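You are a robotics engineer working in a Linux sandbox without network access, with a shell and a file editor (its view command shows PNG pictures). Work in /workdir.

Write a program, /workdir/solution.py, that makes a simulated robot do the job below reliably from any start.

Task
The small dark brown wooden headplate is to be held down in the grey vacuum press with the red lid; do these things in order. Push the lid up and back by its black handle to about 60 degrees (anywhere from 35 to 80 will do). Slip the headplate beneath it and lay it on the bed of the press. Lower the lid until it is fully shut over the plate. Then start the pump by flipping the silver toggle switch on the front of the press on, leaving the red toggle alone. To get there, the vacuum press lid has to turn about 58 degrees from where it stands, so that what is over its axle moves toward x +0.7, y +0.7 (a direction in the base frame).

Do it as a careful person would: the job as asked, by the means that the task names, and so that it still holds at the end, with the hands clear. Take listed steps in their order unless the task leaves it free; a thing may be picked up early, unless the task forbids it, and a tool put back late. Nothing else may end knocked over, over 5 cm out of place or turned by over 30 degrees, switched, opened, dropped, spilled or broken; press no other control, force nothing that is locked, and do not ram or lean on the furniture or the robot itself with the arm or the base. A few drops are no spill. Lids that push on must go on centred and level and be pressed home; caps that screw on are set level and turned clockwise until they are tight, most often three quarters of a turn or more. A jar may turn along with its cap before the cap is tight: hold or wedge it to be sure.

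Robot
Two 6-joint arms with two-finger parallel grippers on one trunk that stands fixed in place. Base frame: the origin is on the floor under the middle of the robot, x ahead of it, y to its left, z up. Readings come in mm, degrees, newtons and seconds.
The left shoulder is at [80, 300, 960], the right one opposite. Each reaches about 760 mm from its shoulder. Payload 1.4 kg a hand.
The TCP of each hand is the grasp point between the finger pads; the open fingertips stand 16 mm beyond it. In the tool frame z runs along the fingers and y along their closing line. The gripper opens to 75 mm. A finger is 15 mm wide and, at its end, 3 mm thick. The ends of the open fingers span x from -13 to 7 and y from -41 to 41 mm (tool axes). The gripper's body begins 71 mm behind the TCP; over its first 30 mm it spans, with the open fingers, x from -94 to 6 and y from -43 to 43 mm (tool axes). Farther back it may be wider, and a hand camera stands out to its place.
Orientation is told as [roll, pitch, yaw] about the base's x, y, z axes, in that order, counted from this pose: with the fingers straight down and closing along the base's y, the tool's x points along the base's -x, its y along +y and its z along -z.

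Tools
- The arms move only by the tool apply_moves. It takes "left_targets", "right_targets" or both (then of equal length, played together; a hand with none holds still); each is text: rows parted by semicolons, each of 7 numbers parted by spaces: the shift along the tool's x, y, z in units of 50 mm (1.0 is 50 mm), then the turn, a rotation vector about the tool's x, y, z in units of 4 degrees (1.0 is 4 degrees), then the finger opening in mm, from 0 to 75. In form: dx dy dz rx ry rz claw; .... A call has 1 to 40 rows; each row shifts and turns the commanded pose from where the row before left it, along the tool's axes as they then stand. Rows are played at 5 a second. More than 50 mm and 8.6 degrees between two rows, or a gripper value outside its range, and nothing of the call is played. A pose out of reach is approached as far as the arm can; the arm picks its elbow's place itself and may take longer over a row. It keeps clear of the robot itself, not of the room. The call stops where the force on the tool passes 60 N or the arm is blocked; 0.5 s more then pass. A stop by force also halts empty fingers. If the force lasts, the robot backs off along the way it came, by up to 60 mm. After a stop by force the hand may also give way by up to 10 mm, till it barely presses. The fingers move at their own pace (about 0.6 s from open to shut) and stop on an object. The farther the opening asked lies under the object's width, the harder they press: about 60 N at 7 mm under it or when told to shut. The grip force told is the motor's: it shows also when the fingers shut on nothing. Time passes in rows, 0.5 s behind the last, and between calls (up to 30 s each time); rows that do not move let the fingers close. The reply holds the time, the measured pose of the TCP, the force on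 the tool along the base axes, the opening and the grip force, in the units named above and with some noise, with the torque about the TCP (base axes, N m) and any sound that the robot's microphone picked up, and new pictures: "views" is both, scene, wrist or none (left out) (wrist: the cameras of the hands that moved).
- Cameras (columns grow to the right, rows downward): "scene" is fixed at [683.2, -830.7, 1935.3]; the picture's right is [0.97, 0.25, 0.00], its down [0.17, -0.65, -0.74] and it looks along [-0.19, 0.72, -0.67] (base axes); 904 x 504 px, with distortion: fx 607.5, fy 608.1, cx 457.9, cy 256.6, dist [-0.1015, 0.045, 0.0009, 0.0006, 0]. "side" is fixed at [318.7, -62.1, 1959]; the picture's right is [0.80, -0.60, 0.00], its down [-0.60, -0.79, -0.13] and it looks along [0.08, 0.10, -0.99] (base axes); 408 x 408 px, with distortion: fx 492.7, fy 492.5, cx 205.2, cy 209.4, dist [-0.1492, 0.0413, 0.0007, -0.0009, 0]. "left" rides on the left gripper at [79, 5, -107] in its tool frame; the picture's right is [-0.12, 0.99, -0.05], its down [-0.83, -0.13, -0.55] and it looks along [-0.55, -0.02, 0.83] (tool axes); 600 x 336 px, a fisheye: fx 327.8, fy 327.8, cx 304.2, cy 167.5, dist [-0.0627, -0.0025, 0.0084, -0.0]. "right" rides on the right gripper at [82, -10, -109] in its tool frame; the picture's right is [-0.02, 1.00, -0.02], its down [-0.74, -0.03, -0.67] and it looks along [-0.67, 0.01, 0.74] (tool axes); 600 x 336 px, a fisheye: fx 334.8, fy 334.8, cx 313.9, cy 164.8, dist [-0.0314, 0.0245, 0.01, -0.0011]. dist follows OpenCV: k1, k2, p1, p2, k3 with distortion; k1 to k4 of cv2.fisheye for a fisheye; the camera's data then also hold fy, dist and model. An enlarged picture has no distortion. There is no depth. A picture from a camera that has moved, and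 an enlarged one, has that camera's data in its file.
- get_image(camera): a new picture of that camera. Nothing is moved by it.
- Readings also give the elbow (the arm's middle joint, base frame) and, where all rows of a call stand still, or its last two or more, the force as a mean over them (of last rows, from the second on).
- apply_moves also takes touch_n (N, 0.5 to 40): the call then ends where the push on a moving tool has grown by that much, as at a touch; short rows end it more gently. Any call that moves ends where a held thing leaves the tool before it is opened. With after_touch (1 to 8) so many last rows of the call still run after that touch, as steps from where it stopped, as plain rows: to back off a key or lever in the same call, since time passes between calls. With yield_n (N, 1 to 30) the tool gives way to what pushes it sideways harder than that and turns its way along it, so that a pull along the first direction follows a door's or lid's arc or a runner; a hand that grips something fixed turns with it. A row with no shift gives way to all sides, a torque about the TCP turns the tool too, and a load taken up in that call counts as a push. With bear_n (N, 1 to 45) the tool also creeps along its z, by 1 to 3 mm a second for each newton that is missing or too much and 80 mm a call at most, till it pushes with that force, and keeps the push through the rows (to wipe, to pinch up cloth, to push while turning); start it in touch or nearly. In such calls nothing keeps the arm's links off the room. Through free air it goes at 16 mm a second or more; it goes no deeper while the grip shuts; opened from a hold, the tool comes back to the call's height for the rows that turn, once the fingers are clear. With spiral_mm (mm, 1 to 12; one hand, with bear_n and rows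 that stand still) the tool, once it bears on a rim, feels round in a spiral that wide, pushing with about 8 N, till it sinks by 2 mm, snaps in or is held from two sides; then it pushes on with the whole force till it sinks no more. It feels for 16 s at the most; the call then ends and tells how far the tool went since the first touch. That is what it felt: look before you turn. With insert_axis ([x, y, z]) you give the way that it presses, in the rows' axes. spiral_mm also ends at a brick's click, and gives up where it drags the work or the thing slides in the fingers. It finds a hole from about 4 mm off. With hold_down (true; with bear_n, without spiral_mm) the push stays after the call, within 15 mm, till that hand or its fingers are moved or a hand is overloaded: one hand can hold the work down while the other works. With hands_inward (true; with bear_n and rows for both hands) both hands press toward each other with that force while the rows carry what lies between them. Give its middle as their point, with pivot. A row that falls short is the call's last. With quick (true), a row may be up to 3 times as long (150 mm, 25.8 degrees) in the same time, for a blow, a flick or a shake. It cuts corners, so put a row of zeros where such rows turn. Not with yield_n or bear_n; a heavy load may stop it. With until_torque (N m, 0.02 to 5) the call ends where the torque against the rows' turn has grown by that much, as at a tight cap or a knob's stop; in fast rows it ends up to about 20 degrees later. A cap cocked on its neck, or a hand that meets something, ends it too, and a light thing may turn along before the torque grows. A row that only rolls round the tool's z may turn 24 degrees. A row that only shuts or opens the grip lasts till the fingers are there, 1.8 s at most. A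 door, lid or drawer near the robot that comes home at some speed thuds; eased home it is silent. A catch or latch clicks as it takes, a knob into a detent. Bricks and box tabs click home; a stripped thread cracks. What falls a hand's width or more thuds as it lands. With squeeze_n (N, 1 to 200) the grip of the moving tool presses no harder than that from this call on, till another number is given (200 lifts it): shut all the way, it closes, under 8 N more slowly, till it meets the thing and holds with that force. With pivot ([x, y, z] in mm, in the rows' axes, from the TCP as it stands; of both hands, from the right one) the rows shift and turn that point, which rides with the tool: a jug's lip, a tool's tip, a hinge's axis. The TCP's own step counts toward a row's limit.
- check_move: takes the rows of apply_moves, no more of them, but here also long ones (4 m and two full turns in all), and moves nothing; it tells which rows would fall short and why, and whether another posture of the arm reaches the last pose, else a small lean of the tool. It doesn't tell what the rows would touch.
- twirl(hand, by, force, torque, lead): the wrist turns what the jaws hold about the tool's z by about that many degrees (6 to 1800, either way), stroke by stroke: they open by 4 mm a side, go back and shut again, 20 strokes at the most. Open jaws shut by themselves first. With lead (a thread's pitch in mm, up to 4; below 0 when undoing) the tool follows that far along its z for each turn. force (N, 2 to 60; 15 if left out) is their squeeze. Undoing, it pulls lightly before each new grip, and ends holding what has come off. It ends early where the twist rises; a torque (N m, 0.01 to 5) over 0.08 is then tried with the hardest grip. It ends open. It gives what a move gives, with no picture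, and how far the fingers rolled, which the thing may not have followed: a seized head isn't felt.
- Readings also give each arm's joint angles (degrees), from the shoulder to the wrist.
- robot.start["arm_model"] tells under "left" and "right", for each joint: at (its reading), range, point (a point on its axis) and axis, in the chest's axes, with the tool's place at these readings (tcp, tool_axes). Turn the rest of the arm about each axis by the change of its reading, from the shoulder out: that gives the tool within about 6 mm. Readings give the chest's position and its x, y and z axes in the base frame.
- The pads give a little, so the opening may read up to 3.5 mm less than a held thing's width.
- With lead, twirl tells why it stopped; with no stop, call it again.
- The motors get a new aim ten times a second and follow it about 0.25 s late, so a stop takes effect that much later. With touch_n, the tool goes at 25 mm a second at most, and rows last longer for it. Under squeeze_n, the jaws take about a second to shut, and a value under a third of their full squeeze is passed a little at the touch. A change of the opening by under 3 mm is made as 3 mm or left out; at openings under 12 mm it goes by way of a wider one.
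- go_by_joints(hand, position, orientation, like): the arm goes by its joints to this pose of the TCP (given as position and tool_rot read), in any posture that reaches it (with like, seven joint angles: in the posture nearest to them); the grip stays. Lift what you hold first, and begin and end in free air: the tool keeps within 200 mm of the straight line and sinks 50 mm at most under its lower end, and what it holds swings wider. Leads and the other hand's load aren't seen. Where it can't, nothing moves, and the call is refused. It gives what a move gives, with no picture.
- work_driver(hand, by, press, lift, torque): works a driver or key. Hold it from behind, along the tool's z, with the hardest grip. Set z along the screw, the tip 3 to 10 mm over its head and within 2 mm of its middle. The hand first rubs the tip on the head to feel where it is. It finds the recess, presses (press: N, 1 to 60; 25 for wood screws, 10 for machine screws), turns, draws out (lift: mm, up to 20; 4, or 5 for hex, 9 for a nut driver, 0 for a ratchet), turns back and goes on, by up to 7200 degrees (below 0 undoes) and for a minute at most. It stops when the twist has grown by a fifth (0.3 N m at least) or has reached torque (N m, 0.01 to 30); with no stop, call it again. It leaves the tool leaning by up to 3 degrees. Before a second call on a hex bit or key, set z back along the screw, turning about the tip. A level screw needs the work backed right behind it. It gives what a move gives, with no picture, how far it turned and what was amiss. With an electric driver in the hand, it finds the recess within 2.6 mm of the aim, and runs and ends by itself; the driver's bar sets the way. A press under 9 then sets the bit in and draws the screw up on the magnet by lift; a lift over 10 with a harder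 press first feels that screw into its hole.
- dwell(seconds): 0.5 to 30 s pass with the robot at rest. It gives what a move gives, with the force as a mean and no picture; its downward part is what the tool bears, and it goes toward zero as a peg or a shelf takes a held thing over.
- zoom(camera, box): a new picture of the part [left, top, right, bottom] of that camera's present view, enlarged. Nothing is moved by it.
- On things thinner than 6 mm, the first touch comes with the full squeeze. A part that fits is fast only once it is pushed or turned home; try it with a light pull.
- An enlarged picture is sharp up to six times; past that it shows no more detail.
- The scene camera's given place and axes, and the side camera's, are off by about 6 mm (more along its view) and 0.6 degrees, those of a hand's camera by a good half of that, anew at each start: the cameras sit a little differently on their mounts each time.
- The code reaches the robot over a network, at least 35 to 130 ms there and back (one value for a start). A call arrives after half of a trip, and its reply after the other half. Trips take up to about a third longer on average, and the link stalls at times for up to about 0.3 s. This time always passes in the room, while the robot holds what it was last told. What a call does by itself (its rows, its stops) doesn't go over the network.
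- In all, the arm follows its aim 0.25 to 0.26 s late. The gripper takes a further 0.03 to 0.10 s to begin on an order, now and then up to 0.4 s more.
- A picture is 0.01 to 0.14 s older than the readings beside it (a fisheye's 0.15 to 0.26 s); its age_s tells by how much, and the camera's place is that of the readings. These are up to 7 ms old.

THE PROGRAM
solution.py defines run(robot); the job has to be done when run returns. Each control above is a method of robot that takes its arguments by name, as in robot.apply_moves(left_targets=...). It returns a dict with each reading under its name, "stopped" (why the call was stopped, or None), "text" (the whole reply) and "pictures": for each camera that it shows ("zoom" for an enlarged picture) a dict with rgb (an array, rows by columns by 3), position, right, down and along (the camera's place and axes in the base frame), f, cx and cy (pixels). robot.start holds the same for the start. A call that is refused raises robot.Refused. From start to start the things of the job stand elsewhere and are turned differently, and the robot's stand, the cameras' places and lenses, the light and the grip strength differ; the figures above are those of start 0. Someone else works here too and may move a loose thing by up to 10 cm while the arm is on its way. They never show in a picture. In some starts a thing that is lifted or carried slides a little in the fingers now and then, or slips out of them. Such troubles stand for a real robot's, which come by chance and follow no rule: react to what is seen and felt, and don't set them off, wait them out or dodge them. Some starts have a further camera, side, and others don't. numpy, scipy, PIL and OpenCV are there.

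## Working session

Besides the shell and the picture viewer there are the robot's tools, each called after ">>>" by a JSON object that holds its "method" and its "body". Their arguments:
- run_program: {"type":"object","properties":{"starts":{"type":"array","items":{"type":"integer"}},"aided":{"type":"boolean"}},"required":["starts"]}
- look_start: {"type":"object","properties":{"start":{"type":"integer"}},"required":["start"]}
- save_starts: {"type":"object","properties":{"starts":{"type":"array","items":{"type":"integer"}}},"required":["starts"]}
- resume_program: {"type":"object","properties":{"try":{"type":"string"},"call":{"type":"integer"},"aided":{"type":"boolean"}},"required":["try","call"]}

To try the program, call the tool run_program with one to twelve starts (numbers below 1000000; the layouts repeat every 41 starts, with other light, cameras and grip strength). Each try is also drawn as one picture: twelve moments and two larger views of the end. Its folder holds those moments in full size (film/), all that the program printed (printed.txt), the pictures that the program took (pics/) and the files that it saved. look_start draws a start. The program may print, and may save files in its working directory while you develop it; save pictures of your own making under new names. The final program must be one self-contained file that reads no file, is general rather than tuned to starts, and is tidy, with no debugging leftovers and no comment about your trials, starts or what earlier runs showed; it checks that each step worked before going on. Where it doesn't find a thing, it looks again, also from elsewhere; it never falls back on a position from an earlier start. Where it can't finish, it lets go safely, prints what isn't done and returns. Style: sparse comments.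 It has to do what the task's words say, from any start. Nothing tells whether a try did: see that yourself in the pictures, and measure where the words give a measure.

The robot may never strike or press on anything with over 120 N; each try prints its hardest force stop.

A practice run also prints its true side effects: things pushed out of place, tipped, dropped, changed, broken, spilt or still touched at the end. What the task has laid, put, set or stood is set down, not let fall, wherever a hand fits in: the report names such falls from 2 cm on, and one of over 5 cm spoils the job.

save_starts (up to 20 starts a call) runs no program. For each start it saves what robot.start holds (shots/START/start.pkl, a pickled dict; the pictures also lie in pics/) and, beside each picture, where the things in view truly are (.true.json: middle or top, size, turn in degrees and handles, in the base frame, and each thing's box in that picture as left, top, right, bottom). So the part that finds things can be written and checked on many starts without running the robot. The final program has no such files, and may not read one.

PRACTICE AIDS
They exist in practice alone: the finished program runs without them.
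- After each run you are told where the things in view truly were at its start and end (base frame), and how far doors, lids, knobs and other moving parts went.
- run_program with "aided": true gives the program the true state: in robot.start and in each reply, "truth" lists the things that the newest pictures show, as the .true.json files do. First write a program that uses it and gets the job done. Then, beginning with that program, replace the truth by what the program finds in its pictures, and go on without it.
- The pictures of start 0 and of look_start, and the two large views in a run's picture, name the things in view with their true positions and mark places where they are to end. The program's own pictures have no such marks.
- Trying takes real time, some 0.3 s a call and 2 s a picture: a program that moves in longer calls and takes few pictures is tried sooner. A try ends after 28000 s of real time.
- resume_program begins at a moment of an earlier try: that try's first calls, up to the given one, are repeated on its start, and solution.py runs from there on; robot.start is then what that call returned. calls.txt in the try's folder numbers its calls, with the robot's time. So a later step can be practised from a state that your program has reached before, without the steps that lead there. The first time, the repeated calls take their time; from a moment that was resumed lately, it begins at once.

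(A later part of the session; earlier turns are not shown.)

```bash
cd /workdir && wc -l src/*.py && cat src/e_see.py src/g_cell.py
```

```text
   139 src/a_geom.py
    72 src/b_kin.py
   210 src/c_model.py
   248 src/d_fit.py
   149 src/e_see.py
   224 src/f_arm.py
   226 src/g_cell.py
   235 src/h_plan.py
   311 src/i_job.py
    58 src/x0.py
    37 src/x1.py
    19 src/x2.py
    19 src/x3.py
    27 src/x4.py
    35 src/y1.py
    19 src/y2.py
    28 src/y3.py
    28 src/y4.py
    88 src/z_dbg.py
  2172 total
from d_fit import *  # build

HANDS = ("left", "right")
CAMERA_DOUBT = (7, 7, 14, 0.6, 0.6, 0.6)
PRESS_DOUBT = (20, 20, 20, 0.01, 0.01, 4)
ARM_DOUBTS = {"joints": (0.8, 0.8, 0.5, 3.5, 2.2, 3.5), "stand": (1.8, 2.5, 1.8, 0.35, 0.3, 0.5),
              "lens": (2.5, 3.2, 5, 0.3, 0.3, 0.3)}
ARM_DRIFTS = {"joints": (0.12, 0.12, 0.12, 0.3, 0.3, 0.3), "stand": (0.8, 0.8, 0.8, 0, 0, 0)}


class Survey:
    """Kalman estimate of how far the press, the cameras and the joints are from where they are read."""

    def __init__(self):
        doubts = {"press": PRESS_DOUBT, "scene": CAMERA_DOUBT, "side": CAMERA_DOUBT}
        doubts.update({(hand, kind): d for hand in HANDS for kind, d in ARM_DOUBTS.items()})
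        self.slot = {name: slice(6 * n, 6 * n + 6) for n, name in enumerate(doubts)}
        self.cov = np.diag(np.concatenate(list(doubts.values()))**2)
        self.state = np.zeros(len(self.cov))
        self.guess = np.eye(4)

    def error(self, name, state=None):
        return (self.state if state is None else state)[self.slot[name]]

    def press(self, state=None):
        return self.guess @ from_step(self.error("press", state))

    def loosen(self, hand, amount):
        for kind, drift in ARM_DRIFTS.items():
            slot = self.slot[hand, kind]
            self.cov[slot, slot] += amount * np.diag(np.square(drift))

    def modes(self, pose):
        """The six changes of state, one deviation each, that move pose(state)."""
        back = inv(pose(self.state))
        slope = np.array([to_step(pose(self.state + 0.01 * e) @ back) for e in np.eye(len(self.state))]).T / 0.01
        return self.cov @ slope.T @ np.linalg.inv(np.linalg.cholesky(slope @ self.cov @ slope.T)).T

    def learn(self, modes, fit):
        self.state = self.state + modes @ fit.p[:6]
        self.cov = self.cov - modes @ (np.eye(6) - fit.spread[:6, :6]) @ modes.T


def flatten(view, plane, low, high, cell):
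    """The picture seen square-on over part of a plane: tones, their camera points and which are in view."""
    x, y = np.meshgrid(np.arange(low[0], high[0], cell), np.arange(low[1], high[1], cell))
    points = carry(plane, np.stack([x, y, 0 * x], -1))
    pixels = view.pixels(points)
    shown = view.holds(pixels) & (sample(view.hidden, pixels) == 0)
    shown &= unit(points)[..., 2] > (0.2 if view.fisheye else 0.55)
    return tones(sample(view.smooth, pixels)), points, shown


def rectangles(value, shown, half, low, cell, count):
    """Poses and strengths of the rectangles in which value stands out most from all around them."""
    border = 3.5 * cell
    reach = int((np.hypot(*half) + 1.5 * border) / cell)
    grid = np.stack(np.meshgrid(*[np.arange(-reach, reach + 1) * cell] * 2), -1)
    layers = (np.stack([np.ones_like(value), value, value**2], -1) * shown[..., None]).astype(np.float32)

    def patch(mask):
        sums = cv2.filter2D(layers, -1, (mask / mask.sum()).astype(np.float32), borderType=cv2.BORDER_CONSTANT)
        share = np.maximum(sums[..., 0], 1e-3)
        return share, sums[..., 1] / share, sums[..., 2] / share

    yaws, scores = np.arange(0, 180, 7.5), []
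    for yaw in yaws:
        local = grid @ turn(2, yaw)[:2, :2]
        out = np.abs(local) - half
        share, mean, square = patch(out.max(-1) < -cell / 2)
        level = np.sqrt(np.maximum(square - mean**2, 0)) + 0.04
        score = 0
        for k, sign in itertools.product((0, 1), (-1, 1)):
            strip = (out[..., k] > cell / 2) & (out[..., k] < border) & (out[..., 1 - k] < 0)
            seen, around, _ = patch(strip & (sign * local[..., k] > 0))
            score = score + np.sqrt(seen) * np.arcsinh((mean - around) / level) / 4
        scores.append(np.where(share > 0.3, score * np.sqrt(share), 0))
    best, turned, found = np.max(scores, 0), np.argmax(scores, 0), []
    for _ in range(count):
        row, column = np.unravel_index(best.argmax(), best.shape)
        at = (low[0] + column * cell, low[1] + row * cell, 0)
        if best[row, column] > 0.35:
            found.append(frame(turn(2, yaws[turned[row, column]]), at))
        cv2.circle(best, (int(column), int(row)), int(np.mean(half) / cell), 0, -1)
    return found


def search_press(view, height):
    """Pose of the press, from a red rectangle of the lid's size near the given height, and its score."""
    plane, low, cell = shift(0, 0, height + LID_TOP), (-500, -1400), 10.0
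    tone, _, shown = flatten(view, inv(view.pose) @ plane, low, (1200, 1400), cell)
    best = (0.0, None)
    for spot in rectangles(tone @ [0, 1, -0.6], shown, LID_HALF, low, cell, 3):
        for yaw in (0, 180):
            guess = shift(0, 0, height) @ spot @ frame(turn(2, yaw))
            if inv(guess)[0, 3] > 0:
                continue

            def place(p, seen=inv(view.pose) @ guess):
                pose = seen @ from_step(p[:6] * [14, 14, 18, 0.6, 0.6, 4])
                return {"press": pose, "lid": pose @ lid_frame(2 * p[6])}

            fit = Fit(view, PRESS_SOLIDS + LID_SOLIDS, BACKDROP, place, 7)
            if fit.share > 0.5 and fit.score > best[0]:
                pose = view.pose @ place(fit.p)["press"]
                best = (fit.score, frame(turn(2, heading(pose)), pose[:3, 3]))
    return best


def plate_spots(view, poses, inside):
    """Likely poses of the plate, in the press frame, on the bench or (inside) on the bed."""
    floor, low, high = (0, (-104, -149), (104, 149)) if inside else (BENCH_Z, (-188, -380), (198, 348))
    plane, cell = shift(0, 0, floor + PLATE_HALF[2]), 4.0
    tone, points, shown = flatten(view, poses["press"] @ plane, low, high, cell)
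    points = points.reshape(-1, 3)
    depth, behind = cast(FIXTURES, poses, unit(points))
    ground = [n for n, solid in enumerate(FIXTURES) if solid.paint == (BLACK if inside else WOOD)]
    shown &= ((depth > np.linalg.norm(points, axis=1)) & np.isin(behind, ground)).reshape(shown.shape)
    contrast = unit(tones(WALNUT) - tones(PANEL if inside else WOOD))
    spots = rectangles(tone @ contrast, shown, PLATE_HALF[:2], low, cell, 3)
    return [plane @ spot for spot in spots if inside or spot[0, 3] < 0 or abs(spot[1, 3]) > 200]


def plate_contrast(view, poses):
    """The tones of the plate's top, their spread, the tones of the ground around it, and the share of it in view."""
    x, y = (a.ravel() for a in np.meshgrid(np.arange(-86, 87, 4), np.arange(-50, 51, 4)))
    out = np.maximum(np.abs(x) - PLATE_HALF[0], np.abs(y) - PLATE_HALF[1])
    points = carry(poses["plate"], np.c_[x, y, np.where(out < 0, 1, -1) * PLATE_HALF[2]])
    pixels = view.pixels(points)
    shown = view.holds(pixels) & (sample(view.hidden, pixels[None])[0] == 0) & (points[:, 2] > 15)
    shown &= cast(PLATE_SOLIDS + FIXTURES, poses, unit(points))[0] > np.linalg.norm(points, axis=1) - 2
    tone = tones(sample(view.smooth, pixels[None])[0])
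    top, ground = tone[shown & (out < -3)], tone[shown & (out > 5)]
    if min(len(top), len(ground)) < 10:
        return None
    return np.median(top, 0), top.std(0), np.median(ground, 0), shown[out < -3].mean()


def read_gauge(view, press):
    """The vacuum in kPa that the gauge's red needle shows, or None if it isn't made out."""
    dial = press @ frame(np.column_stack([-EY, EZ, -EX]), GAUGE)
    scale = np.arange(-10, 110, 0.5)
    spokes = turn(2, 225 - 2.7 * scale)[:, None, :, 0] * np.arange(10, 24, 0.5)[:, None]
    pixels = view.pixels(carry(dial, spokes.reshape(-1, 3))).reshape(len(scale), -1, 2)
    redness = tones(sample(view.smooth, pixels))[..., 1].mean(1)
    redness = np.convolve(redness - np.median(redness), np.ones(7) / 7, "same")
    peak = redness.argmax()
    rival = redness[np.abs(scale - scale[peak]) > 10].max()
    return scale[peak] if view.holds(pixels).all() and redness[peak] > max(2 * rival, 0.03) else None
from f_arm import *  # build

REST = np.array([0.0, -30.0, 105.0, 75.0, 0.0, 0.0])


class Cell:
    """What is known of the press, the plate and the arms, and the means to look and to get about."""

    def __init__(self, robot):
        self.robot, self.survey = robot, Survey()
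        self.arms = [Arm(robot, hand, self.survey) for hand in HANDS]
        pictures = robot.start["pictures"]
        self.cameras = {name: View(pictures[name]) for name in ("side", "scene") if name in pictures}
        self.lid, self.lid_doubt = 0.0, 3.0
        self.plate, self.missed_at = None, np.zeros(3)
        self.viewpoints = []

    def mask_arms(self, view, arms):
        for arm in arms:
            centres, radii = arm.balls()
            for centre, radius in zip(carry(inv(view.pose) @ self.survey.press(), centres), radii):
                view.hide(centre[None], radius[None] + 8)
        return view

    def enlarge(self, camera, whole, seen, radius):
        """An enlarged picture of a ball around a point, given in the frame of the camera's whole view."""
        half = np.minimum(whole.focal[0] * radius / np.linalg.norm(seen), whole.size / 2)
        centre = np.clip(whole.pixels(seen), half, whole.size - half)
        box = [int(x) for x in np.r_[centre - half, centre + half]]
        return View(self.robot.zoom(camera=camera, box=box)["pictures"]["zoom"])

    def fixed_view(self, camera, point=(0, 0, 0), radius=300):
        """An enlarged picture, and the press's pose in it as a function of the survey's state."""
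        whole, survey = self.cameras[camera], self.survey
        view = self.enlarge(camera, whole, carry(inv(whole.pose) @ survey.press(), point), radius)
        self.mask_arms(view, self.arms)
        return view, lambda state: inv(view.pose @ from_step(survey.error(camera, state))) @ survey.press(state)

    def hand_view(self, arm):
        arm.pause()
        view = View(self.robot.get_image(camera=arm.hand)["pictures"][arm.hand])
        self.survey.loosen(arm.hand, 0.1 + min(Space.length([arm.joints(), arm.sighted_at]) / 300, 1))
        as_read, arm.sighted_at = arm.as_read(), arm.joints()
        self.mask_hand(arm, view)

        def press_pose(state):
            return inv(arm.chain.tool(arm.joints(as_read, state)) @ arm.lens(state)) @ self.survey.press(state)

        return view, press_pose

    def mask_hand(self, arm, view):
        """Checks how the camera sits by the outline of the open fingers, and masks the gripper."""
        body = np.array([(x, y, -72) for x in (-90, 0) for y in range(-60, 61, 30)])
        view.hide(carry(inv(arm.lens()), body), np.full(len(body), 11.0))
        fingers = finger_solids(arm.read("finger_gap"))
        if arm.gap == WIDE and arm.sightings < 4:
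            modes = self.survey.modes(lambda state: inv(arm.lens(state)))
            fit = Fit(view, fingers, [], lambda p: {"hand": inv(arm.lens(self.survey.state + modes @ p))}, 6)
            if fit.share > 0.55:
                self.survey.learn(modes, fit)
        for finger in fingers:
            corners = finger.corners
            dense = np.linspace(corners, np.roll(corners, -1, 0), 6, axis=1).reshape(-1, 3)
            outline = view.pixels(carry(inv(arm.lens()), dense[6:-6])).round().astype(np.int32)
            cv2.fillPoly(view.hidden, [outline], 255)
            cv2.polylines(view.hidden, [outline], True, 255, 13)

    def look(self, source, *where):
        """Takes a picture with an arm or a fixed camera, and lays the press over it."""
        view, pose = self.hand_view(source) if source in self.arms else self.fixed_view(source, *where)
        modes, fits = self.survey.modes(pose), []
        for wide, lid, doubt in ((1, self.lid, self.lid_doubt), (1, 0, 1), (1, 45, 10), (3, self.lid, 3)):

            def place(p):
                press = pose(self.survey.state + wide * modes @ p[:6])
                return {"press": press, "lid": press @ lid_frame(lid + doubt * p[6])}

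            fit = Fit(view, PRESS_SOLIDS + LID_SOLIDS, BACKDROP, place, 7)
            fits.append((fit.score - 6 * bool(fits), fit, wide, lid, doubt))
            if fit.share > 0.75:
                break
        _, fit, wide, lid, doubt = max(fits, key=lambda found: found[0])
        if fit.share > 0.55 and fit.found.sum() > 30:
            self.survey.cov += (wide**2 - 1) * modes @ modes.T
            self.survey.learn(wide * modes, fit)
            count, share = fit.support(LID_SOLIDS)
            if count > 20 and share > 0.5:
                self.lid, self.lid_doubt = lid + doubt * fit.p[6], max(doubt * np.sqrt(fit.spread[6, 6]), 0.4)
            if source in self.arms:
                source.sightings += 1
        return view, pose

    def trace_plate(self, sight, pose, doubt):
        """Fits the plate, expected at a pose, in a picture that was looked at."""
        view, press_pose = sight
        modes = self.survey.modes(press_pose)

        def place(p):
            press = press_pose(self.survey.state + modes @ p[:6])
            return {**self.parts(press), "plate": press @ pose @ from_step(p[6:] * doubt)}

        fit = Fit(view, PLATE_SOLIDS, FIXTURES, place, 12)
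        return fit, modes, pose @ from_step(fit.p[6:] * doubt)

    def parts(self, press):
        return {"press": press, "lid": press @ lid_frame(self.lid)}

    def spot_plate(self, sight):
        """Seeks the plate on the bench and on the bed in one picture. Tells whether it was seen."""
        view, press_pose = sight
        press = press_pose(self.survey.state)
        poses = {"press": press, "lid": press @ lid_frame(self.lid)}
        spots = plate_spots(view, poses, False) + plate_spots(view, poses, True)
        doubt, best = np.array([10, 10, 0, 0, 0, 9]), (0.55, None)
        for spot in spots + ([] if self.plate is None else [self.plate]):
            fit, modes, pose = self.trace_plate(sight, spot, doubt)
            if (np.sqrt(np.diag(fit.spread)[6:]) * doubt).max() < 5 and fit.found.sum() >= 15:
                merit = (fit.share - 0.5) * np.sqrt(fit.found.sum())
                best = max(best, (merit, (fit, modes, pose)), key=lambda found: found[0])
        if best[1]:
            fit, modes, self.plate = best[1]
            self.survey.learn(modes, fit)
        return bool(best[1])

    def space(self, arm, gap=WIDE, load=None, slack=0.0, lid=None, spare=()):
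        """The room as an arm has to mind it, but for the spared boxes."""
        site = self.survey.press()
        fixed = [box for box in ROOM_BOXES + RIM_BOXES + [PUMP_BOX, LITTER_BOX] if box not in spare]
        moving = [box for box in (LID_BOX, DIAPHRAGM_BOX, HANDLE_BOX) if box not in spare]
        boxes = [(site, fixed), (site @ lid_frame(self.lid if lid is None else lid), moving)]
        return Space(arm, hand_balls(arm.lens(), gap, load, slack), boxes)

    def way(self, arm, goal, allowed=None):
        """A clear path for an arm to joint angles, or None."""
        space = self.space(arm, max(arm.gap, arm.read("finger_gap")), arm.load)
        centres, radii = self.other(arm).balls()
        space.other = carry(self.survey.press(), centres), radii
        if self.plate is not None and arm.load is None:
            space.boxes.append((self.survey.press() @ self.plate, [(-PLATE_HALF, PLATE_HALF)]))
        for margin in (28, 18, 11) if arm.sightings > 1 else (45, 32, 22):
            path = space.route(arm.joints(), goal, margin, allowed)
            if path is not None:
                return path[1:]
        return None

    def other(self, arm):
        return self.arms[1 - self.arms.index(arm)]

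    def travel(self, arm, goal):
        path = self.way(arm, goal)
        if path is None:
            raise Setback(f"no clear way for the {arm.hand} arm")
        arm.follow(path)

    def rest(self, arm):
        if np.abs(arm.joints() - REST).max() > 8:
            self.travel(arm, REST)

    def go(self, arm, pose, gap):
        """Takes a hand to a pose and an opening, the other arm resting."""
        self.rest(self.other(arm))
        if gap < arm.gap:
            arm.grip(gap)
        self.travel(arm, arm.solve(pose))
        if gap > arm.gap:
            arm.grip(gap)

    def look_at(self, arm, point, ranges=(220, 290, 360), heights=(25, 40, 55), bearings=range(-110, 111, 20)):
        """Looks at a point with a hand's camera, from a place that was not used before."""
        far, height, around, roll = grid(ranges, heights, bearings, range(0, 360, 30))
        rot = turn(2, around) @ turn(1, 90 + height)
        eyes = point - far[:, None] * rot[..., 2]
        cameras = frame(rot @ turn(2, roll) @ turn(0, -9), eyes)
        poses = cameras @ inv(arm.lens())
        origin = frame(at=-np.asarray(point, float))
        free = cast(FIXTURES, {"press": origin, "lid": origin @ lid_frame(self.lid)}, -rot[..., 2])[0] > far
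        cost = np.where(free, np.linalg.norm(arm.solve(poses) - arm.joints(), axis=1) / 80, np.inf)
        for eye in self.viewpoints[-3:]:
            cost += np.maximum(180 - np.linalg.norm(eyes - eye, axis=1), 0) / 50
        _, n = choose(arm, cost, [(self.space(arm), poses, 30 if arm.sightings > 1 else 50)])
        if n is None:
            raise Setback(f"the {arm.hand} hand has no place to look from")
        self.viewpoints.append(eyes[n])
        self.go(arm, poses[n], WIDE)
        return self.look(arm)

    def calibrate(self, arm):
        for _ in range(5):
            if arm.sightings > 1:
                return
            self.look_at(arm, (-140, 60, 30))
        raise Setback(f"the {arm.hand} camera doesn't find the press")


def grid(*axes):
    return [a.ravel() for a in np.meshgrid(*[np.array(axis, float) for axis in axes], indexing="ij")]


def rate(arm, cost, stages, only_best=False, least=1.5):
    """Costs of candidates. Each stage is a space, a pose for every candidate and the clearance that
    it needs. Being near a limit or an obstacle adds to the cost; what can't be done costs infinity."""
    joints, spare = np.zeros((len(stages), len(cost), 6)), np.full(len(cost), 12.0)
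    alive = np.flatnonzero(np.isfinite(cost))
    for q, (space, poses, _) in zip(joints, stages):
        q[alive] = arm.solve(poses[alive])
        alive = alive[arm.chain.spare(q[alive]) > least]
        spare[alive] = np.minimum(spare[alive], arm.spare(q[alive]))
        alive = alive[(spare[alive] > least) & space.regular(q[alive])]
    cost, total = cost + (12 - spare) / 5, np.full(len(cost), np.inf)
    alive = alive[np.argsort(cost[alive])]
    for first in range(0, len(alive), 150):
        batch = alive[first:first + 150]
        if only_best and cost[batch[0]] >= total.min():
            break
        room = np.full(len(batch), 14.0)
        for q, (space, _, need) in zip(joints, stages):
            keep = room >= 0
            room[keep] = np.minimum(room[keep], space.clearance(q[batch[keep]]) - need)
        total[batch] = np.where(room >= 0, cost[batch] + (14 - room) / 4, np.inf)
    return total


def choose(arm, cost, stages, least=1.5):
    """Cost and index of the best candidate; the index is None if there is none."""
    total = rate(arm, cost, stages, True, least)
    return (total.min(), total.argmin()) if np.isfinite(total).any() else (np.inf, None)
```

```bash
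cd /workdir && cat src/c_model.py src/d_fit.py
```

```text
from b_kin import *  # build

# Press frame: origin in the middle of the bed, x toward the hinge, y to the left, z up.
BENCH_Z = -114.0
LID_HALF = np.array([120.0, 165.0])
BED_HALF = np.array([90.0, 130.0])
RIM_TOP, LID_TOP = 28.8, 33.8
HINGE = np.array([124.0, 0.0, 28.0])
BAR = np.array([-100.0, 0.0, 68.0])
POST = 35.0
PUMP = np.array([-132.0, 130.0, -62.0])
VENT = np.array([-132.0, 50.0, -62.0])
GAUGE = np.array([-141.0, -50.0, -65.0])
LEVER_ENDS = np.array([[0, 0, 0], [-28.5, 0, 0]])
LEVER_TIP = np.array([-25.0, 0.0, 0.0])
THROW = 25.0
PLATE_HALF = np.array([65.0, 30.0, 7.0])
WIDE = 75.0
LEVERS = np.array([9, 8, 7, 4.5, 3.5, 2.5])  # mm that the arm's far parts move for a degree of each joint

# Keep-out boxes (low corner, high corner) in the frames of press, lid and robot.
BENCH_BOX = ((-190, -2000, -260), (700, 350, BENCH_Z))
LITTER_BOX = ((-190, -400, BENCH_Z), (200, 350, BENCH_Z + 16))
FLANGE_BOX = ((-131, -199, BENCH_Z), (131, 199, BENCH_Z + 5))
BODY_BOX = ((-132, -179, BENCH_Z), (130, 179, 0))
PUMP_BOX = ((-162, 125, -80), (-130, 135, -44))
BOARD_BOX = ((200, -2000, BENCH_Z), (236, 335, 86))
OUTLET_BOX = ((165, -150, -10), (200, -62, 86))
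ROOM_BOXES = [
    BENCH_BOX,
    FLANGE_BOX,
    BODY_BOX,
    ((-162, 45, -80), (-130, 55, -44)),
    ((-143, -85, -100), (-130, -15, -30)),
    BOARD_BOX,
    OUTLET_BOX,
    ((200, 283, 86), (236, 318, 1500)),
    ((270, -2000, BENCH_Z), (700, 100, 450)),
    ((-130, -2000, BENCH_Z), (200, -385, 50)),
]
RIM_BOXES = [((-120, -165, -3.7), (-106, 165, RIM_TOP)), ((106, -165, -3.7), (120, 165, RIM_TOP)),
             ((-120, -165, -3.7), (120, -151, RIM_TOP)), ((-120, 151, -3.7), (120, 165, RIM_TOP))]
LID_BOX = ((-120, -165, RIM_TOP), (120, 165, LID_TOP))
DIAPHRAGM_BOX = ((-104, -148, 22), (104, 148, RIM_TOP))
HANDLE_BOX = ((-105, -43, LID_TOP), (-95, 43, 73))
TRUNK_BOXES = [
    ((-75, -430, 0), (165, 430, 852)),
    ((-85, -35, 850), (-15, 35, 1700)),
    ((-130, -100, 1480), (90, 100, 1750)),
]

# The arm as spheres (x, y, z, radius) in the frames of its links.
UPPER_BALLS = [(0, 0, z, 38) for z in (0, 50, 100, 150, 200)] + [(0, 0, 264, 55)]
FORE_BALLS = [(-50, 0, 25, 48)] + [(-58 + 58 * s, 0, 14 + 238 * s, 35) for s in (0.25, 0.4, 0.55, 0.7, 0.85)]
NECK_BALLS = [(0, 0, 0, 45), (-40, 0, 38, 30), (-50, 0, 74, 33), (-74, 0, 74, 34)]
HAND_BALLS = ([(x, y, -72, 17) for x in (-80, -44, -8) for y in (-29, 0, 29)] + [(-85, 0, -98, 18)]
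              + [(-44, 0, z, 32) for z in (-100, -125, -150, -178)] + [(x, 0, -120, 10) for x in (5, 30, 55)])
FINGER_BALLS = [(-2.5, 2, 13.5, 2.5), (4.5, 2, 13.5, 2.5), (-13, 3.5, 2, 3.5), (3, 4, 2, 4), (-24, 5, -10, 5),
                (1, 6, -10, 6), (-36, 8, -24, 8), (-1, 8, -24, 8), (-50, 14, -38, 12), (-27, 13, -38, 13),
                (-5, 13, -38, 12), (-68, 20, -47, 11), (-87, 20, -50, 11), (-2, 20, -52, 11), (-35, 20, -52, 11)]
PLATE_BALLS = [(x, y, 0, 8) for x in range(-60, 61, 20) for y in (-25, 0, 25) if y or abs(x) == 60]


def lid_frame(angle):
    return frame(at=HINGE) @ frame(turn(1, angle)) @ frame(at=-HINGE)


def lever_frame(angle, pivot=PUMP):
    return frame(turn(1, angle), pivot)


def flat(plate):
    """The pose of the plate once it has sunk onto the bed or the bench beneath it."""
    floor = 0 if plate[2, 3] > BENCH_Z / 2 else BENCH_Z
    return frame(turn(2, heading(plate)), np.r_[plate[:2, 3], floor + PLATE_HALF[2]])


def hand_balls(lens, gap, load=None, slack=0.0):
    """Spheres of the hand. Fingers and load are shrunk by slack: they may come that much closer to things."""
    finger = np.array(FINGER_BALLS) + [0, gap / 2, 0, -slack]
    parts = [HAND_BALLS, [np.r_[carry(lens, -12 * EZ), 21]], finger, finger * [1, -1, 1, 1]]
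    if load is not None:
        plate = np.array(PLATE_BALLS, float)
        parts.append(np.c_[carry(load, plate[:, :3]), plate[:, 3] - slack])
    return np.vstack(parts)


def finger_distance(points, gap):
    """Distance of points, in the tool frame, from the wedge that the fingers sweep as they close."""
    x, y, z = np.moveaxis(points, -1, 0)
    thick = np.interp(z, (-50, -12, 14), (23, 7.3, 2.7))
    return np.max([x - 7, z - 16, 0.72 * (z - 16) - 0.69 * (x + 5.5), np.abs(y) - gap / 2 - thick], 0)


def arm_balls(chain, q, hand):
    parts = [np.array(b, float) for b in (UPPER_BALLS, FORE_BALLS, NECK_BALLS, hand)]
    centres = np.concatenate([carry(t, b[:, :3]) for t, b in zip(chain.links(q), parts)], -2)
    return centres, np.vstack(parts)[:, 3]


def box_distance(points, box):
    low, high = np.array(box, float)
    x, y, z = (np.abs(points[..., i] - (low[i] + high[i]) / 2) - (high[i] - low[i]) / 2 for i in range(3))
    outside = np.sqrt(np.maximum(x, 0)**2 + np.maximum(y, 0)**2 + np.maximum(z, 0)**2)
    return outside + np.minimum(np.maximum(np.maximum(x, y), z), 0)


def ball_gaps(a, a_radii, b, b_radii):
    square = (a * a).sum(-1)[..., :, None] + (b * b).sum(-1)[..., None, :] - 2 * a @ np.swapaxes(b, -1, -2)
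    return (np.sqrt(np.maximum(square, 0)) - a_radii[:, None] - b_radii).min((-1, -2))


class Space:
    """Clearance of one arm from the room, the robot and the other arm."""

    def __init__(self, arm, hand, boxes):
        self.arm, self.chain, self.hand, self.boxes, self.other = arm, arm.chain, hand, boxes, None

    def clearance(self, q):
        centres, radii = arm_balls(self.chain, q, self.hand)
        links = len(UPPER_BALLS) + len(FORE_BALLS) - 2
        tip = len(radii) - len(self.hand)
        least = ball_gaps(centres[..., :links, :], radii[:links], centres[..., tip:, :], radii[tip:]) + 15
        centres, radii = centres[..., 2:, :], radii[2:]
        for pose, boxes in self.boxes + [(np.eye(4), TRUNK_BOXES)]:
            local = carry(inv(pose), centres)
            for box in boxes:
                least = np.minimum(least, (box_distance(local, box) - radii).min(-1))
        if self.other is not None:
            least = np.minimum(least, ball_gaps(centres, radii, *self.other) - 15)
        return least

    def regular(self, q):
        """Whether the arm is off its singular postures."""
        wrist = carry(self.chain.tool(q), -self.chain.hand) - self.chain.base
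        ahead = (wrist * turn(2, q[..., 0])[..., 0]).sum(-1)
        return (q[..., 1] > -42) & (np.abs(q[..., 4]) < 80) & (ahead > 100)

    def trace(self, corners, step=18.0):
        """Joint-space polyline, sampled so that no part moves much more than step mm."""
        path = [np.array(corners[:1])]
        for a, b in zip(corners, corners[1:]):
            path.append(np.linspace(a, b, int(self.length([a, b]) / step) + 2)[1:])
        return np.vstack(path)

    @staticmethod
    def length(corners):
        return np.linalg.norm(np.diff(corners, axis=0) * LEVERS, axis=1).sum()

    def route(self, start, goal, margin=30.0, allowed=None):
        """Short clear path in joint space, or None. The margin tapers to that of the two ends."""
        ends = np.array([start, goal])
        end_clear, spare = self.clearance(ends), min(self.arm.spare(ends).min() - 0.2, 0.5)
        rng = np.random.default_rng(int(100 * np.abs(ends).sum()))

        def fine(q):
            away = np.linalg.norm((q[:, None] - ends) * LEVERS, axis=-1)
            good = (self.regular(q) | (away[:, 0] < 80)) & (self.arm.spare(q) > spare)
            good &= self.clearance(q) >= np.minimum(margin, (end_clear - 2 + 0.12 * away).min(1))
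            return good if allowed is None else good & allowed(self.chain.tool(q))

        def free(a, b):
            q = self.trace([a, b])[1:-1]
            return not len(q) or (fine(q[::4]).all() and fine(q).all())

        if free(start, goal):
            return self.trace([start, goal])
        trees = [[(ends[0], None)], [(ends[1], None)]]
        for attempt in range(400):
            own, far = trees[attempt % 2], trees[1 - attempt % 2]
            samples = self.scatter(own[rng.integers(len(own))][0], far[0][0], rng)
            good = fine(samples)
            if not good.any():
                continue
            q = samples[good.argmax()]
            near = min(own, key=lambda node: self.length([node[0], q]))
            if not free(near[0], q):
                continue
            own.append((q, near))
            meet = min(far, key=lambda node: self.length([node[0], q]))
            if free(q, meet[0]):
                halves = []
                for node in (own[-1], meet):
                    halves.append([])
                    while node:
                        halves[-1].append(node[0])
                        node = node[1]
                corners = halves[attempt % 2][::-1] + halves[1 - attempt % 2]
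                return self.trace(self.shorten(corners, free, rng))
        return None

    def scatter(self, q, toward, rng, count=10):
        """Random postures around one, changed either by the joints or by shifting and swivelling the tool."""
        size = rng.choice([4, 10, 25])
        if rng.random() < 0.5:
            return q + rng.random((count, 1))**3 * (toward - q) + size * rng.normal(size=(count, 6))
        tool = self.chain.tool(q)
        rot = turn(2, 1.5 * size * rng.normal(size=count)) @ tool[:3, :3]
        return self.chain.solve(frame(rot, tool[:3, 3] + 5 * size * rng.normal(size=(count, 3))))

    @staticmethod
    def shorten(corners, free, rng):
        for _ in range(30):
            if len(corners) < 3:
                break
            i, j = np.sort(rng.choice(len(corners) - 1, 2, replace=False))
            a, b = (corners[k] + rng.random() * (corners[k + 1] - corners[k]) for k in (i, j))
            if free(a, b):
                corners = corners[:i + 1] + [a, b] + corners[j + 1:]
        return corners
from c_model import *  # build

RED, MAROON, BLACK, PANEL, GREY = (180, 90, 68), (130, 45, 33), (32, 28, 25), (46, 42, 39), (85, 81, 76)
WOOD, WHITE, WALNUT, SHADED = (145, 100, 53), (200, 175, 140), (76, 51, 37), (38, 27, 20)
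UNKNOWN_GROUND = 0.35  # weight of an edge that is seen against the room


class Box:
    def __init__(self, part, box, paint):
        self.part, self.paint = part, paint
        self.low, self.high = np.array(box, float)

    def hit(self, eye, rays):
        rays = np.where(np.abs(rays) < 1e-9, 1e-9, rays)
        a, b = (self.low - eye) / rays, (self.high - eye) / rays
        near, far = np.minimum(a, b).max(1), np.maximum(a, b).min(1)
        return np.where((near < far) & (near > 0), near, np.inf)

    def edges(self, eye):
        for k in range(3):
            i, j = (k + 1) % 3, (k + 2) % 3
            for a, b in itertools.product((self.low, self.high), repeat=2):
                start = self.low.copy()
                start[i], start[j] = a[i], b[j]
                end = start.copy()
                end[k] = self.high[k]
                facing = (eye - start) * (2 * start - self.low - self.high) > 0
                if facing[i] or facing[j]:
                    yield start, end


class Rod:
    def __init__(self, part, ends, radius, paint):
        self.part, self.paint, self.radius = part, paint, radius
        self.start, self.end = np.array(ends, float)
        self.axis, self.length = unit(self.end - self.start), np.linalg.norm(self.end - self.start)

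    def hit(self, eye, rays):
        up, rise = (eye - self.start) @ self.axis, rays @ self.axis + 1e-12
        off, flat = eye - self.start - up * self.axis, rays - rise[:, None] * self.axis
        a, b = (flat * flat).sum(1) + 1e-12, flat @ off
        root = np.sqrt(np.maximum(b * b - a * (off @ off - self.radius**2), 0))
        caps = np.array([-up / rise, (self.length - up) / rise])
        near, far = np.maximum((-b - root) / a, caps.min(0)), np.minimum((root - b) / a, caps.max(0))
        return np.where((near < far) & (near > 0), near, np.inf)

    def edges(self, eye):
        side = self.radius * unit(np.cross(self.axis, eye - self.start))
        yield self.start + side, self.end + side
        yield self.start - side, self.end - side
        a = np.linspace(0, 2 * np.pi, int(self.radius) + 8)[:, None]
        for centre in (self.start, self.end):
            ring = centre + np.cos(a) * side + np.sin(a) * np.cross(self.axis, side)
            yield from zip(ring, ring[1:])


class Fan:
    """Triangles that share their first corner."""

    def __init__(self, part, corners, paint):
        self.part, self.paint, self.corners = part, paint, np.array(corners, float)

    def hit(self, eye, rays):
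        near = np.full(len(rays), np.inf)
        for a, b in self.edges(eye):
            mix = rays @ np.linalg.inv(np.array([self.corners[0], a, b]) - eye)
            inside = (mix > 0).all(1)
            near[inside] = np.minimum(near[inside], 1 / mix[inside].sum(1))
        return near

    def edges(self, eye):
        return zip(self.corners[1:], self.corners[2:])


BACKDROP = [
    Box("press", BENCH_BOX, WOOD),
    Box("press", BOARD_BOX, WOOD),
    Box("press", OUTLET_BOX, None),
    Box("press", ((-110, -155, -4), (110, 155, 0)), BLACK),
    Rod("press", (GAUGE + 10 * EX, GAUGE), 35, PANEL),
]
PRESS_SOLIDS = [
    Box("press", ((-130.3, -198.5, BENCH_Z), (130.3, 198.5, BENCH_Z + 1.5)), GREY),
    Box("press", ((-130.5, -178, BENCH_Z + 1.5), (130, 178, -3.7)), GREY),
    Box("press", ((-131, -174.6, BENCH_Z + 1.6), (-125, 174.6, -11)), PANEL),
    Rod("press", (GAUGE, GAUGE - 0.2 * EX), 32.8, WHITE),
    Rod("press", carry(lever_frame(-THROW, VENT), LEVER_ENDS), 3.9, MAROON),
] + [Box("press", box, BLACK) for box in RIM_BOXES]
LID_SOLIDS = [Box("lid", LID_BOX, RED), Box("lid", DIAPHRAGM_BOX, RED),
              Rod("lid", (BAR - 42.5 * EY, BAR + 42.5 * EY), 4.7, BLACK)]
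LID_SOLIDS += [Rod("lid", ((BAR[0], y, LID_TOP), BAR + y * EY), 3.6, BLACK) for y in (-POST, POST)]
FIXTURES = PRESS_SOLIDS + LID_SOLIDS + BACKDROP
PLATE_SOLIDS = [Box("plate", (PLATE_HALF * [-1, -1, 0.99], PLATE_HALF), WALNUT),
                Box("plate", (-PLATE_HALF, PLATE_HALF * [1, 1, 0.99]), SHADED)]
FINGER_OUTLINE = np.array([(7, 0, -63), (7, 23.2, -63), (7, 23.1, -50.3), (7, 7.3, -12), (7, 2.7, 14.2),
                           (7, 0.4, 16), (-5.5, 0, 16), (-42, 2.5, -19), (-75, 4.8, -50)])


def finger_solids(gap):
    return [Fan("hand", (FINGER_OUTLINE + gap / 2 * EY) * [1, side, 1], PANEL) for side in (1, -1)]


def cast(solids, poses, rays):
    """Distance to, and index of, the first solid along each ray from the camera."""
    local = {part: (inv(t)[:3, 3], rays @ t[:3, :3]) for part, t in poses.items()}
    hits = np.array([s.hit(*local[s.part]) for s in solids])
    return hits.min(0), np.where(np.isfinite(hits.min(0)), hits.argmin(0), -1)


class Outline:
    """The visible edge points of a set of solids, each with the colour step expected across it."""

    def __init__(self, view, traced, others, poses, spacing=6.0, border=4):
        solids = traced + others
        points, tangents, owners = [np.zeros((0, 3))], [np.zeros((0, 3))], []
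        for n, solid in enumerate(traced):
            pose = poses[solid.part]
            run = 0.0
            for start, end in solid.edges(inv(pose)[:3, 3]):
                dense = np.linspace(start, end, int(np.linalg.norm(end - start) / 1.5) + 2)
                steps = np.linalg.norm(np.diff(view.pixels(carry(pose, dense)), axis=0), axis=1)
                marks = np.r_[run, run + np.cumsum(steps)]
                run = marks[-1]
                chosen = ((dense[1:] + dense[:-1]) / 2)[np.diff(marks // spacing) > 0]
                points.append(chosen)
                tangents.append(np.tile(unit(end - start), (len(chosen), 1)))
                owners += [n] * len(chosen)
        self.points, self.owner = np.vstack(points), np.array(owners, int)
        self.part = np.array([s.part for s in solids])[self.owner]
        seen = self.placed(poses)
        pixels = view.pixels(seen)
        along = unit(view.pixels(self.placed(poses, self.points + np.vstack(tangents))) - pixels)
        self.normal = along[:, ::-1] * [1, -1]
        keep = view.holds(pixels, border) & (seen[:, 2] > 15)
        self.step, self.weight = np.zeros((len(keep), 3)), np.zeros(len(keep))
        if keep.any():
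            keep[keep] = sample(view.hidden, pixels[keep][None])[0] == 0
        if keep.any():
            at, normal, depth = pixels[keep], self.normal[keep], np.linalg.norm(seen[keep], axis=1)
            paints = tones([s.paint or [np.nan] * 3 for s in solids] + [WOOD])
            (far_a, a), (far_b, b) = (cast(solids, poses, view.rays(at + d * normal)) for d in (1.5, -1.5))
            self.step[keep] = step = np.nan_to_num(paints[a] - paints[b])
            self.weight[keep] = np.where(np.minimum(a, b) < 0, UNKNOWN_GROUND, 1)
            clear = cast(solids, poses, unit(seen[keep]))[0] > depth - 2.5
            own = (a == self.owner[keep]) | (b == self.owner[keep])
            keep[keep] = clear & own & (np.linalg.norm(step, axis=1) > 0.2)
        for name in ("points", "owner", "part", "normal", "step", "weight"):
            setattr(self, name, getattr(self, name)[keep])
        self.size = np.linalg.norm(self.step, axis=1)
        self.weight *= np.minimum(self.size / 0.7, 1)

    def placed(self, poses, points=None):
        points = self.points if points is None else points
        out = np.zeros_like(points)
        for part, pose in poses.items():
            out[self.part == part] = carry(pose, points[self.part == part])
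        return out

    def match(self, steps):
        """How well colour steps (..., point, 3) agree with the expected ones, 0 to 1."""
        along = (steps * self.step).sum(-1) / self.size
        likeness = np.maximum(along, 0) / np.sqrt((steps * steps).sum(-1) + 1e-6)
        return np.tanh(2.2 * along / self.size) * likeness**2


class Fit:
    """Lays the edges of the traced solids over a picture. place(p) gives each part's pose in the
    camera's frame, for numbers p that are expected to be 0 with a deviation of 1."""

    def __init__(self, view, traced, others, place, count):
        self.view, self.traced, self.others, self.place = view, traced, others, place
        self.p, self.spread, self.outline = np.zeros(count), np.eye(count), None
        self.score, self.share, self.found = -np.inf, 0.0, np.zeros(0, bool)
        for p in [self.p] + self.guesses():
            self.refine(p)

    def slopes(self, outline, p):
        seen = outline.placed(self.place(p))
        return seen, np.array([(outline.placed(self.place(p + 0.01 * e)) - seen) / 0.01 for e in np.eye(len(p))])

    def guesses(self):
        """Annealed random search, from blurred edges to sharp ones."""
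        view, rng = self.view, np.random.default_rng(1)
        outline = Outline(view, self.traced, self.others, self.place(self.p), 11.0, -25)
        if len(outline.points) < 8:
            return []
        seen, slopes = self.slopes(outline, self.p)
        moves = ((view.pixels(seen + 0.01 * slopes) - view.pixels(seen)) * outline.normal).sum(-1) / 0.01
        stiffness = moves @ moves.T / moves.shape[1]
        cloud = self.p + 1.3 * rng.normal(size=(1500, len(self.p)))
        for blur in (10, 7, 5, 3.5, 2.5):
            pixels = view.pixels(seen + np.tensordot(cloud - self.p, slopes, 1))
            slope = sample(view.gradient(blur), pixels)
            steps = slope[..., :3] * outline.normal[:, :1] + slope[..., 3:] * outline.normal[:, 1:]
            shown = view.holds(pixels, 2) & (sample(view.hidden, pixels) == 0)
            score = np.where(shown, outline.match(steps), 0.25) @ outline.weight / outline.weight.sum()
            best = cloud[np.argsort(0.003 * (cloud * cloud).sum(1) - score)[:60]]
            jitter = np.linalg.cholesky(np.linalg.inv(4 * np.eye(len(self.p)) + stiffness * (2.2 / blur)**2))
            cloud = np.vstack([best, np.repeat(best, 10, 0) + rng.normal(size=(600, len(self.p))) @ jitter.T])
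        picks = []
        for p in best:
            if all((p - other) @ stiffness @ (p - other) > 16 for other in picks):
                picks.append(p)
        return picks[:3]

    def refine(self, p):
        view = self.view
        for round_, reach in enumerate((10, 7, 5, 3, 3)):
            if round_ in (0, 3):
                outline = Outline(view, self.traced, self.others, self.place(p))
                if len(outline.points) < 8:
                    return
            seen, slopes = self.slopes(outline, p)
            pixels = view.pixels(seen)
            offset, strength = self.nearest_edges(outline, pixels, reach)
            moves = (((view.pixels(seen + 0.01 * slopes) - pixels) * outline.normal).sum(-1) / 0.01).T
            change = np.zeros(len(p))
            for scale in (reach / 2, reach / 3, reach / 4):
                weight = outline.weight * strength / (1 + ((offset - moves @ change) / scale)**2)**2 / 4
                spread = np.linalg.inv(moves.T * weight @ moves + np.eye(len(p)))
                change = spread @ (moves.T @ (weight * offset) - p)
            p = p + change
        found = (np.abs(offset - moves @ change) < 1.6) & (strength > 0.3)
        score = outline.weight @ (found - 0.4) - 0.5 * p @ p
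        if score > self.score:
            self.p, self.score, self.spread, self.outline, self.found = p, score, spread, outline, found
            self.share = outline.weight @ found / outline.weight.sum()

    def nearest_edges(self, outline, pixels, reach):
        offsets = np.arange(-reach - 2, reach + 2.1, 0.5)
        at = pixels + offsets[:, None, None] * outline.normal
        across = outline.normal[:, ::-1] * [1.2, -1.2]
        rgb = sum(sample(self.view.smooth, at + k * across) for k in (-1, 0, 1)) / 3
        tone = tones(rgb)
        match = outline.match(tone[8:] - tone[:-8])
        offsets = offsets[4:-4]
        sharp = np.linalg.norm(rgb[6:-2] - rgb[2:-6], axis=-1)
        pick = (match * np.sqrt(sharp) * np.exp(-0.5 * (offsets[:, None] / reach)**2)).argmax(0)
        near = np.abs(offsets[:, None] - offsets[pick]) <= 1.5
        weight = np.maximum(sharp * near - 0.6 * (sharp * near).max(0), 0) + 1e-9
        return offsets @ weight / weight.sum(0), match[pick, np.arange(len(pick))]

    def support(self, solids):
        """How many edge points of these solids were found, and their share of the visible ones."""
        if self.outline is None:
            return 0, 0.0
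        own = np.isin(self.outline.owner, [self.traced.index(s) for s in solids])
        return self.found[own].sum(), self.found[own].sum() / max(own.sum(), 1)
```

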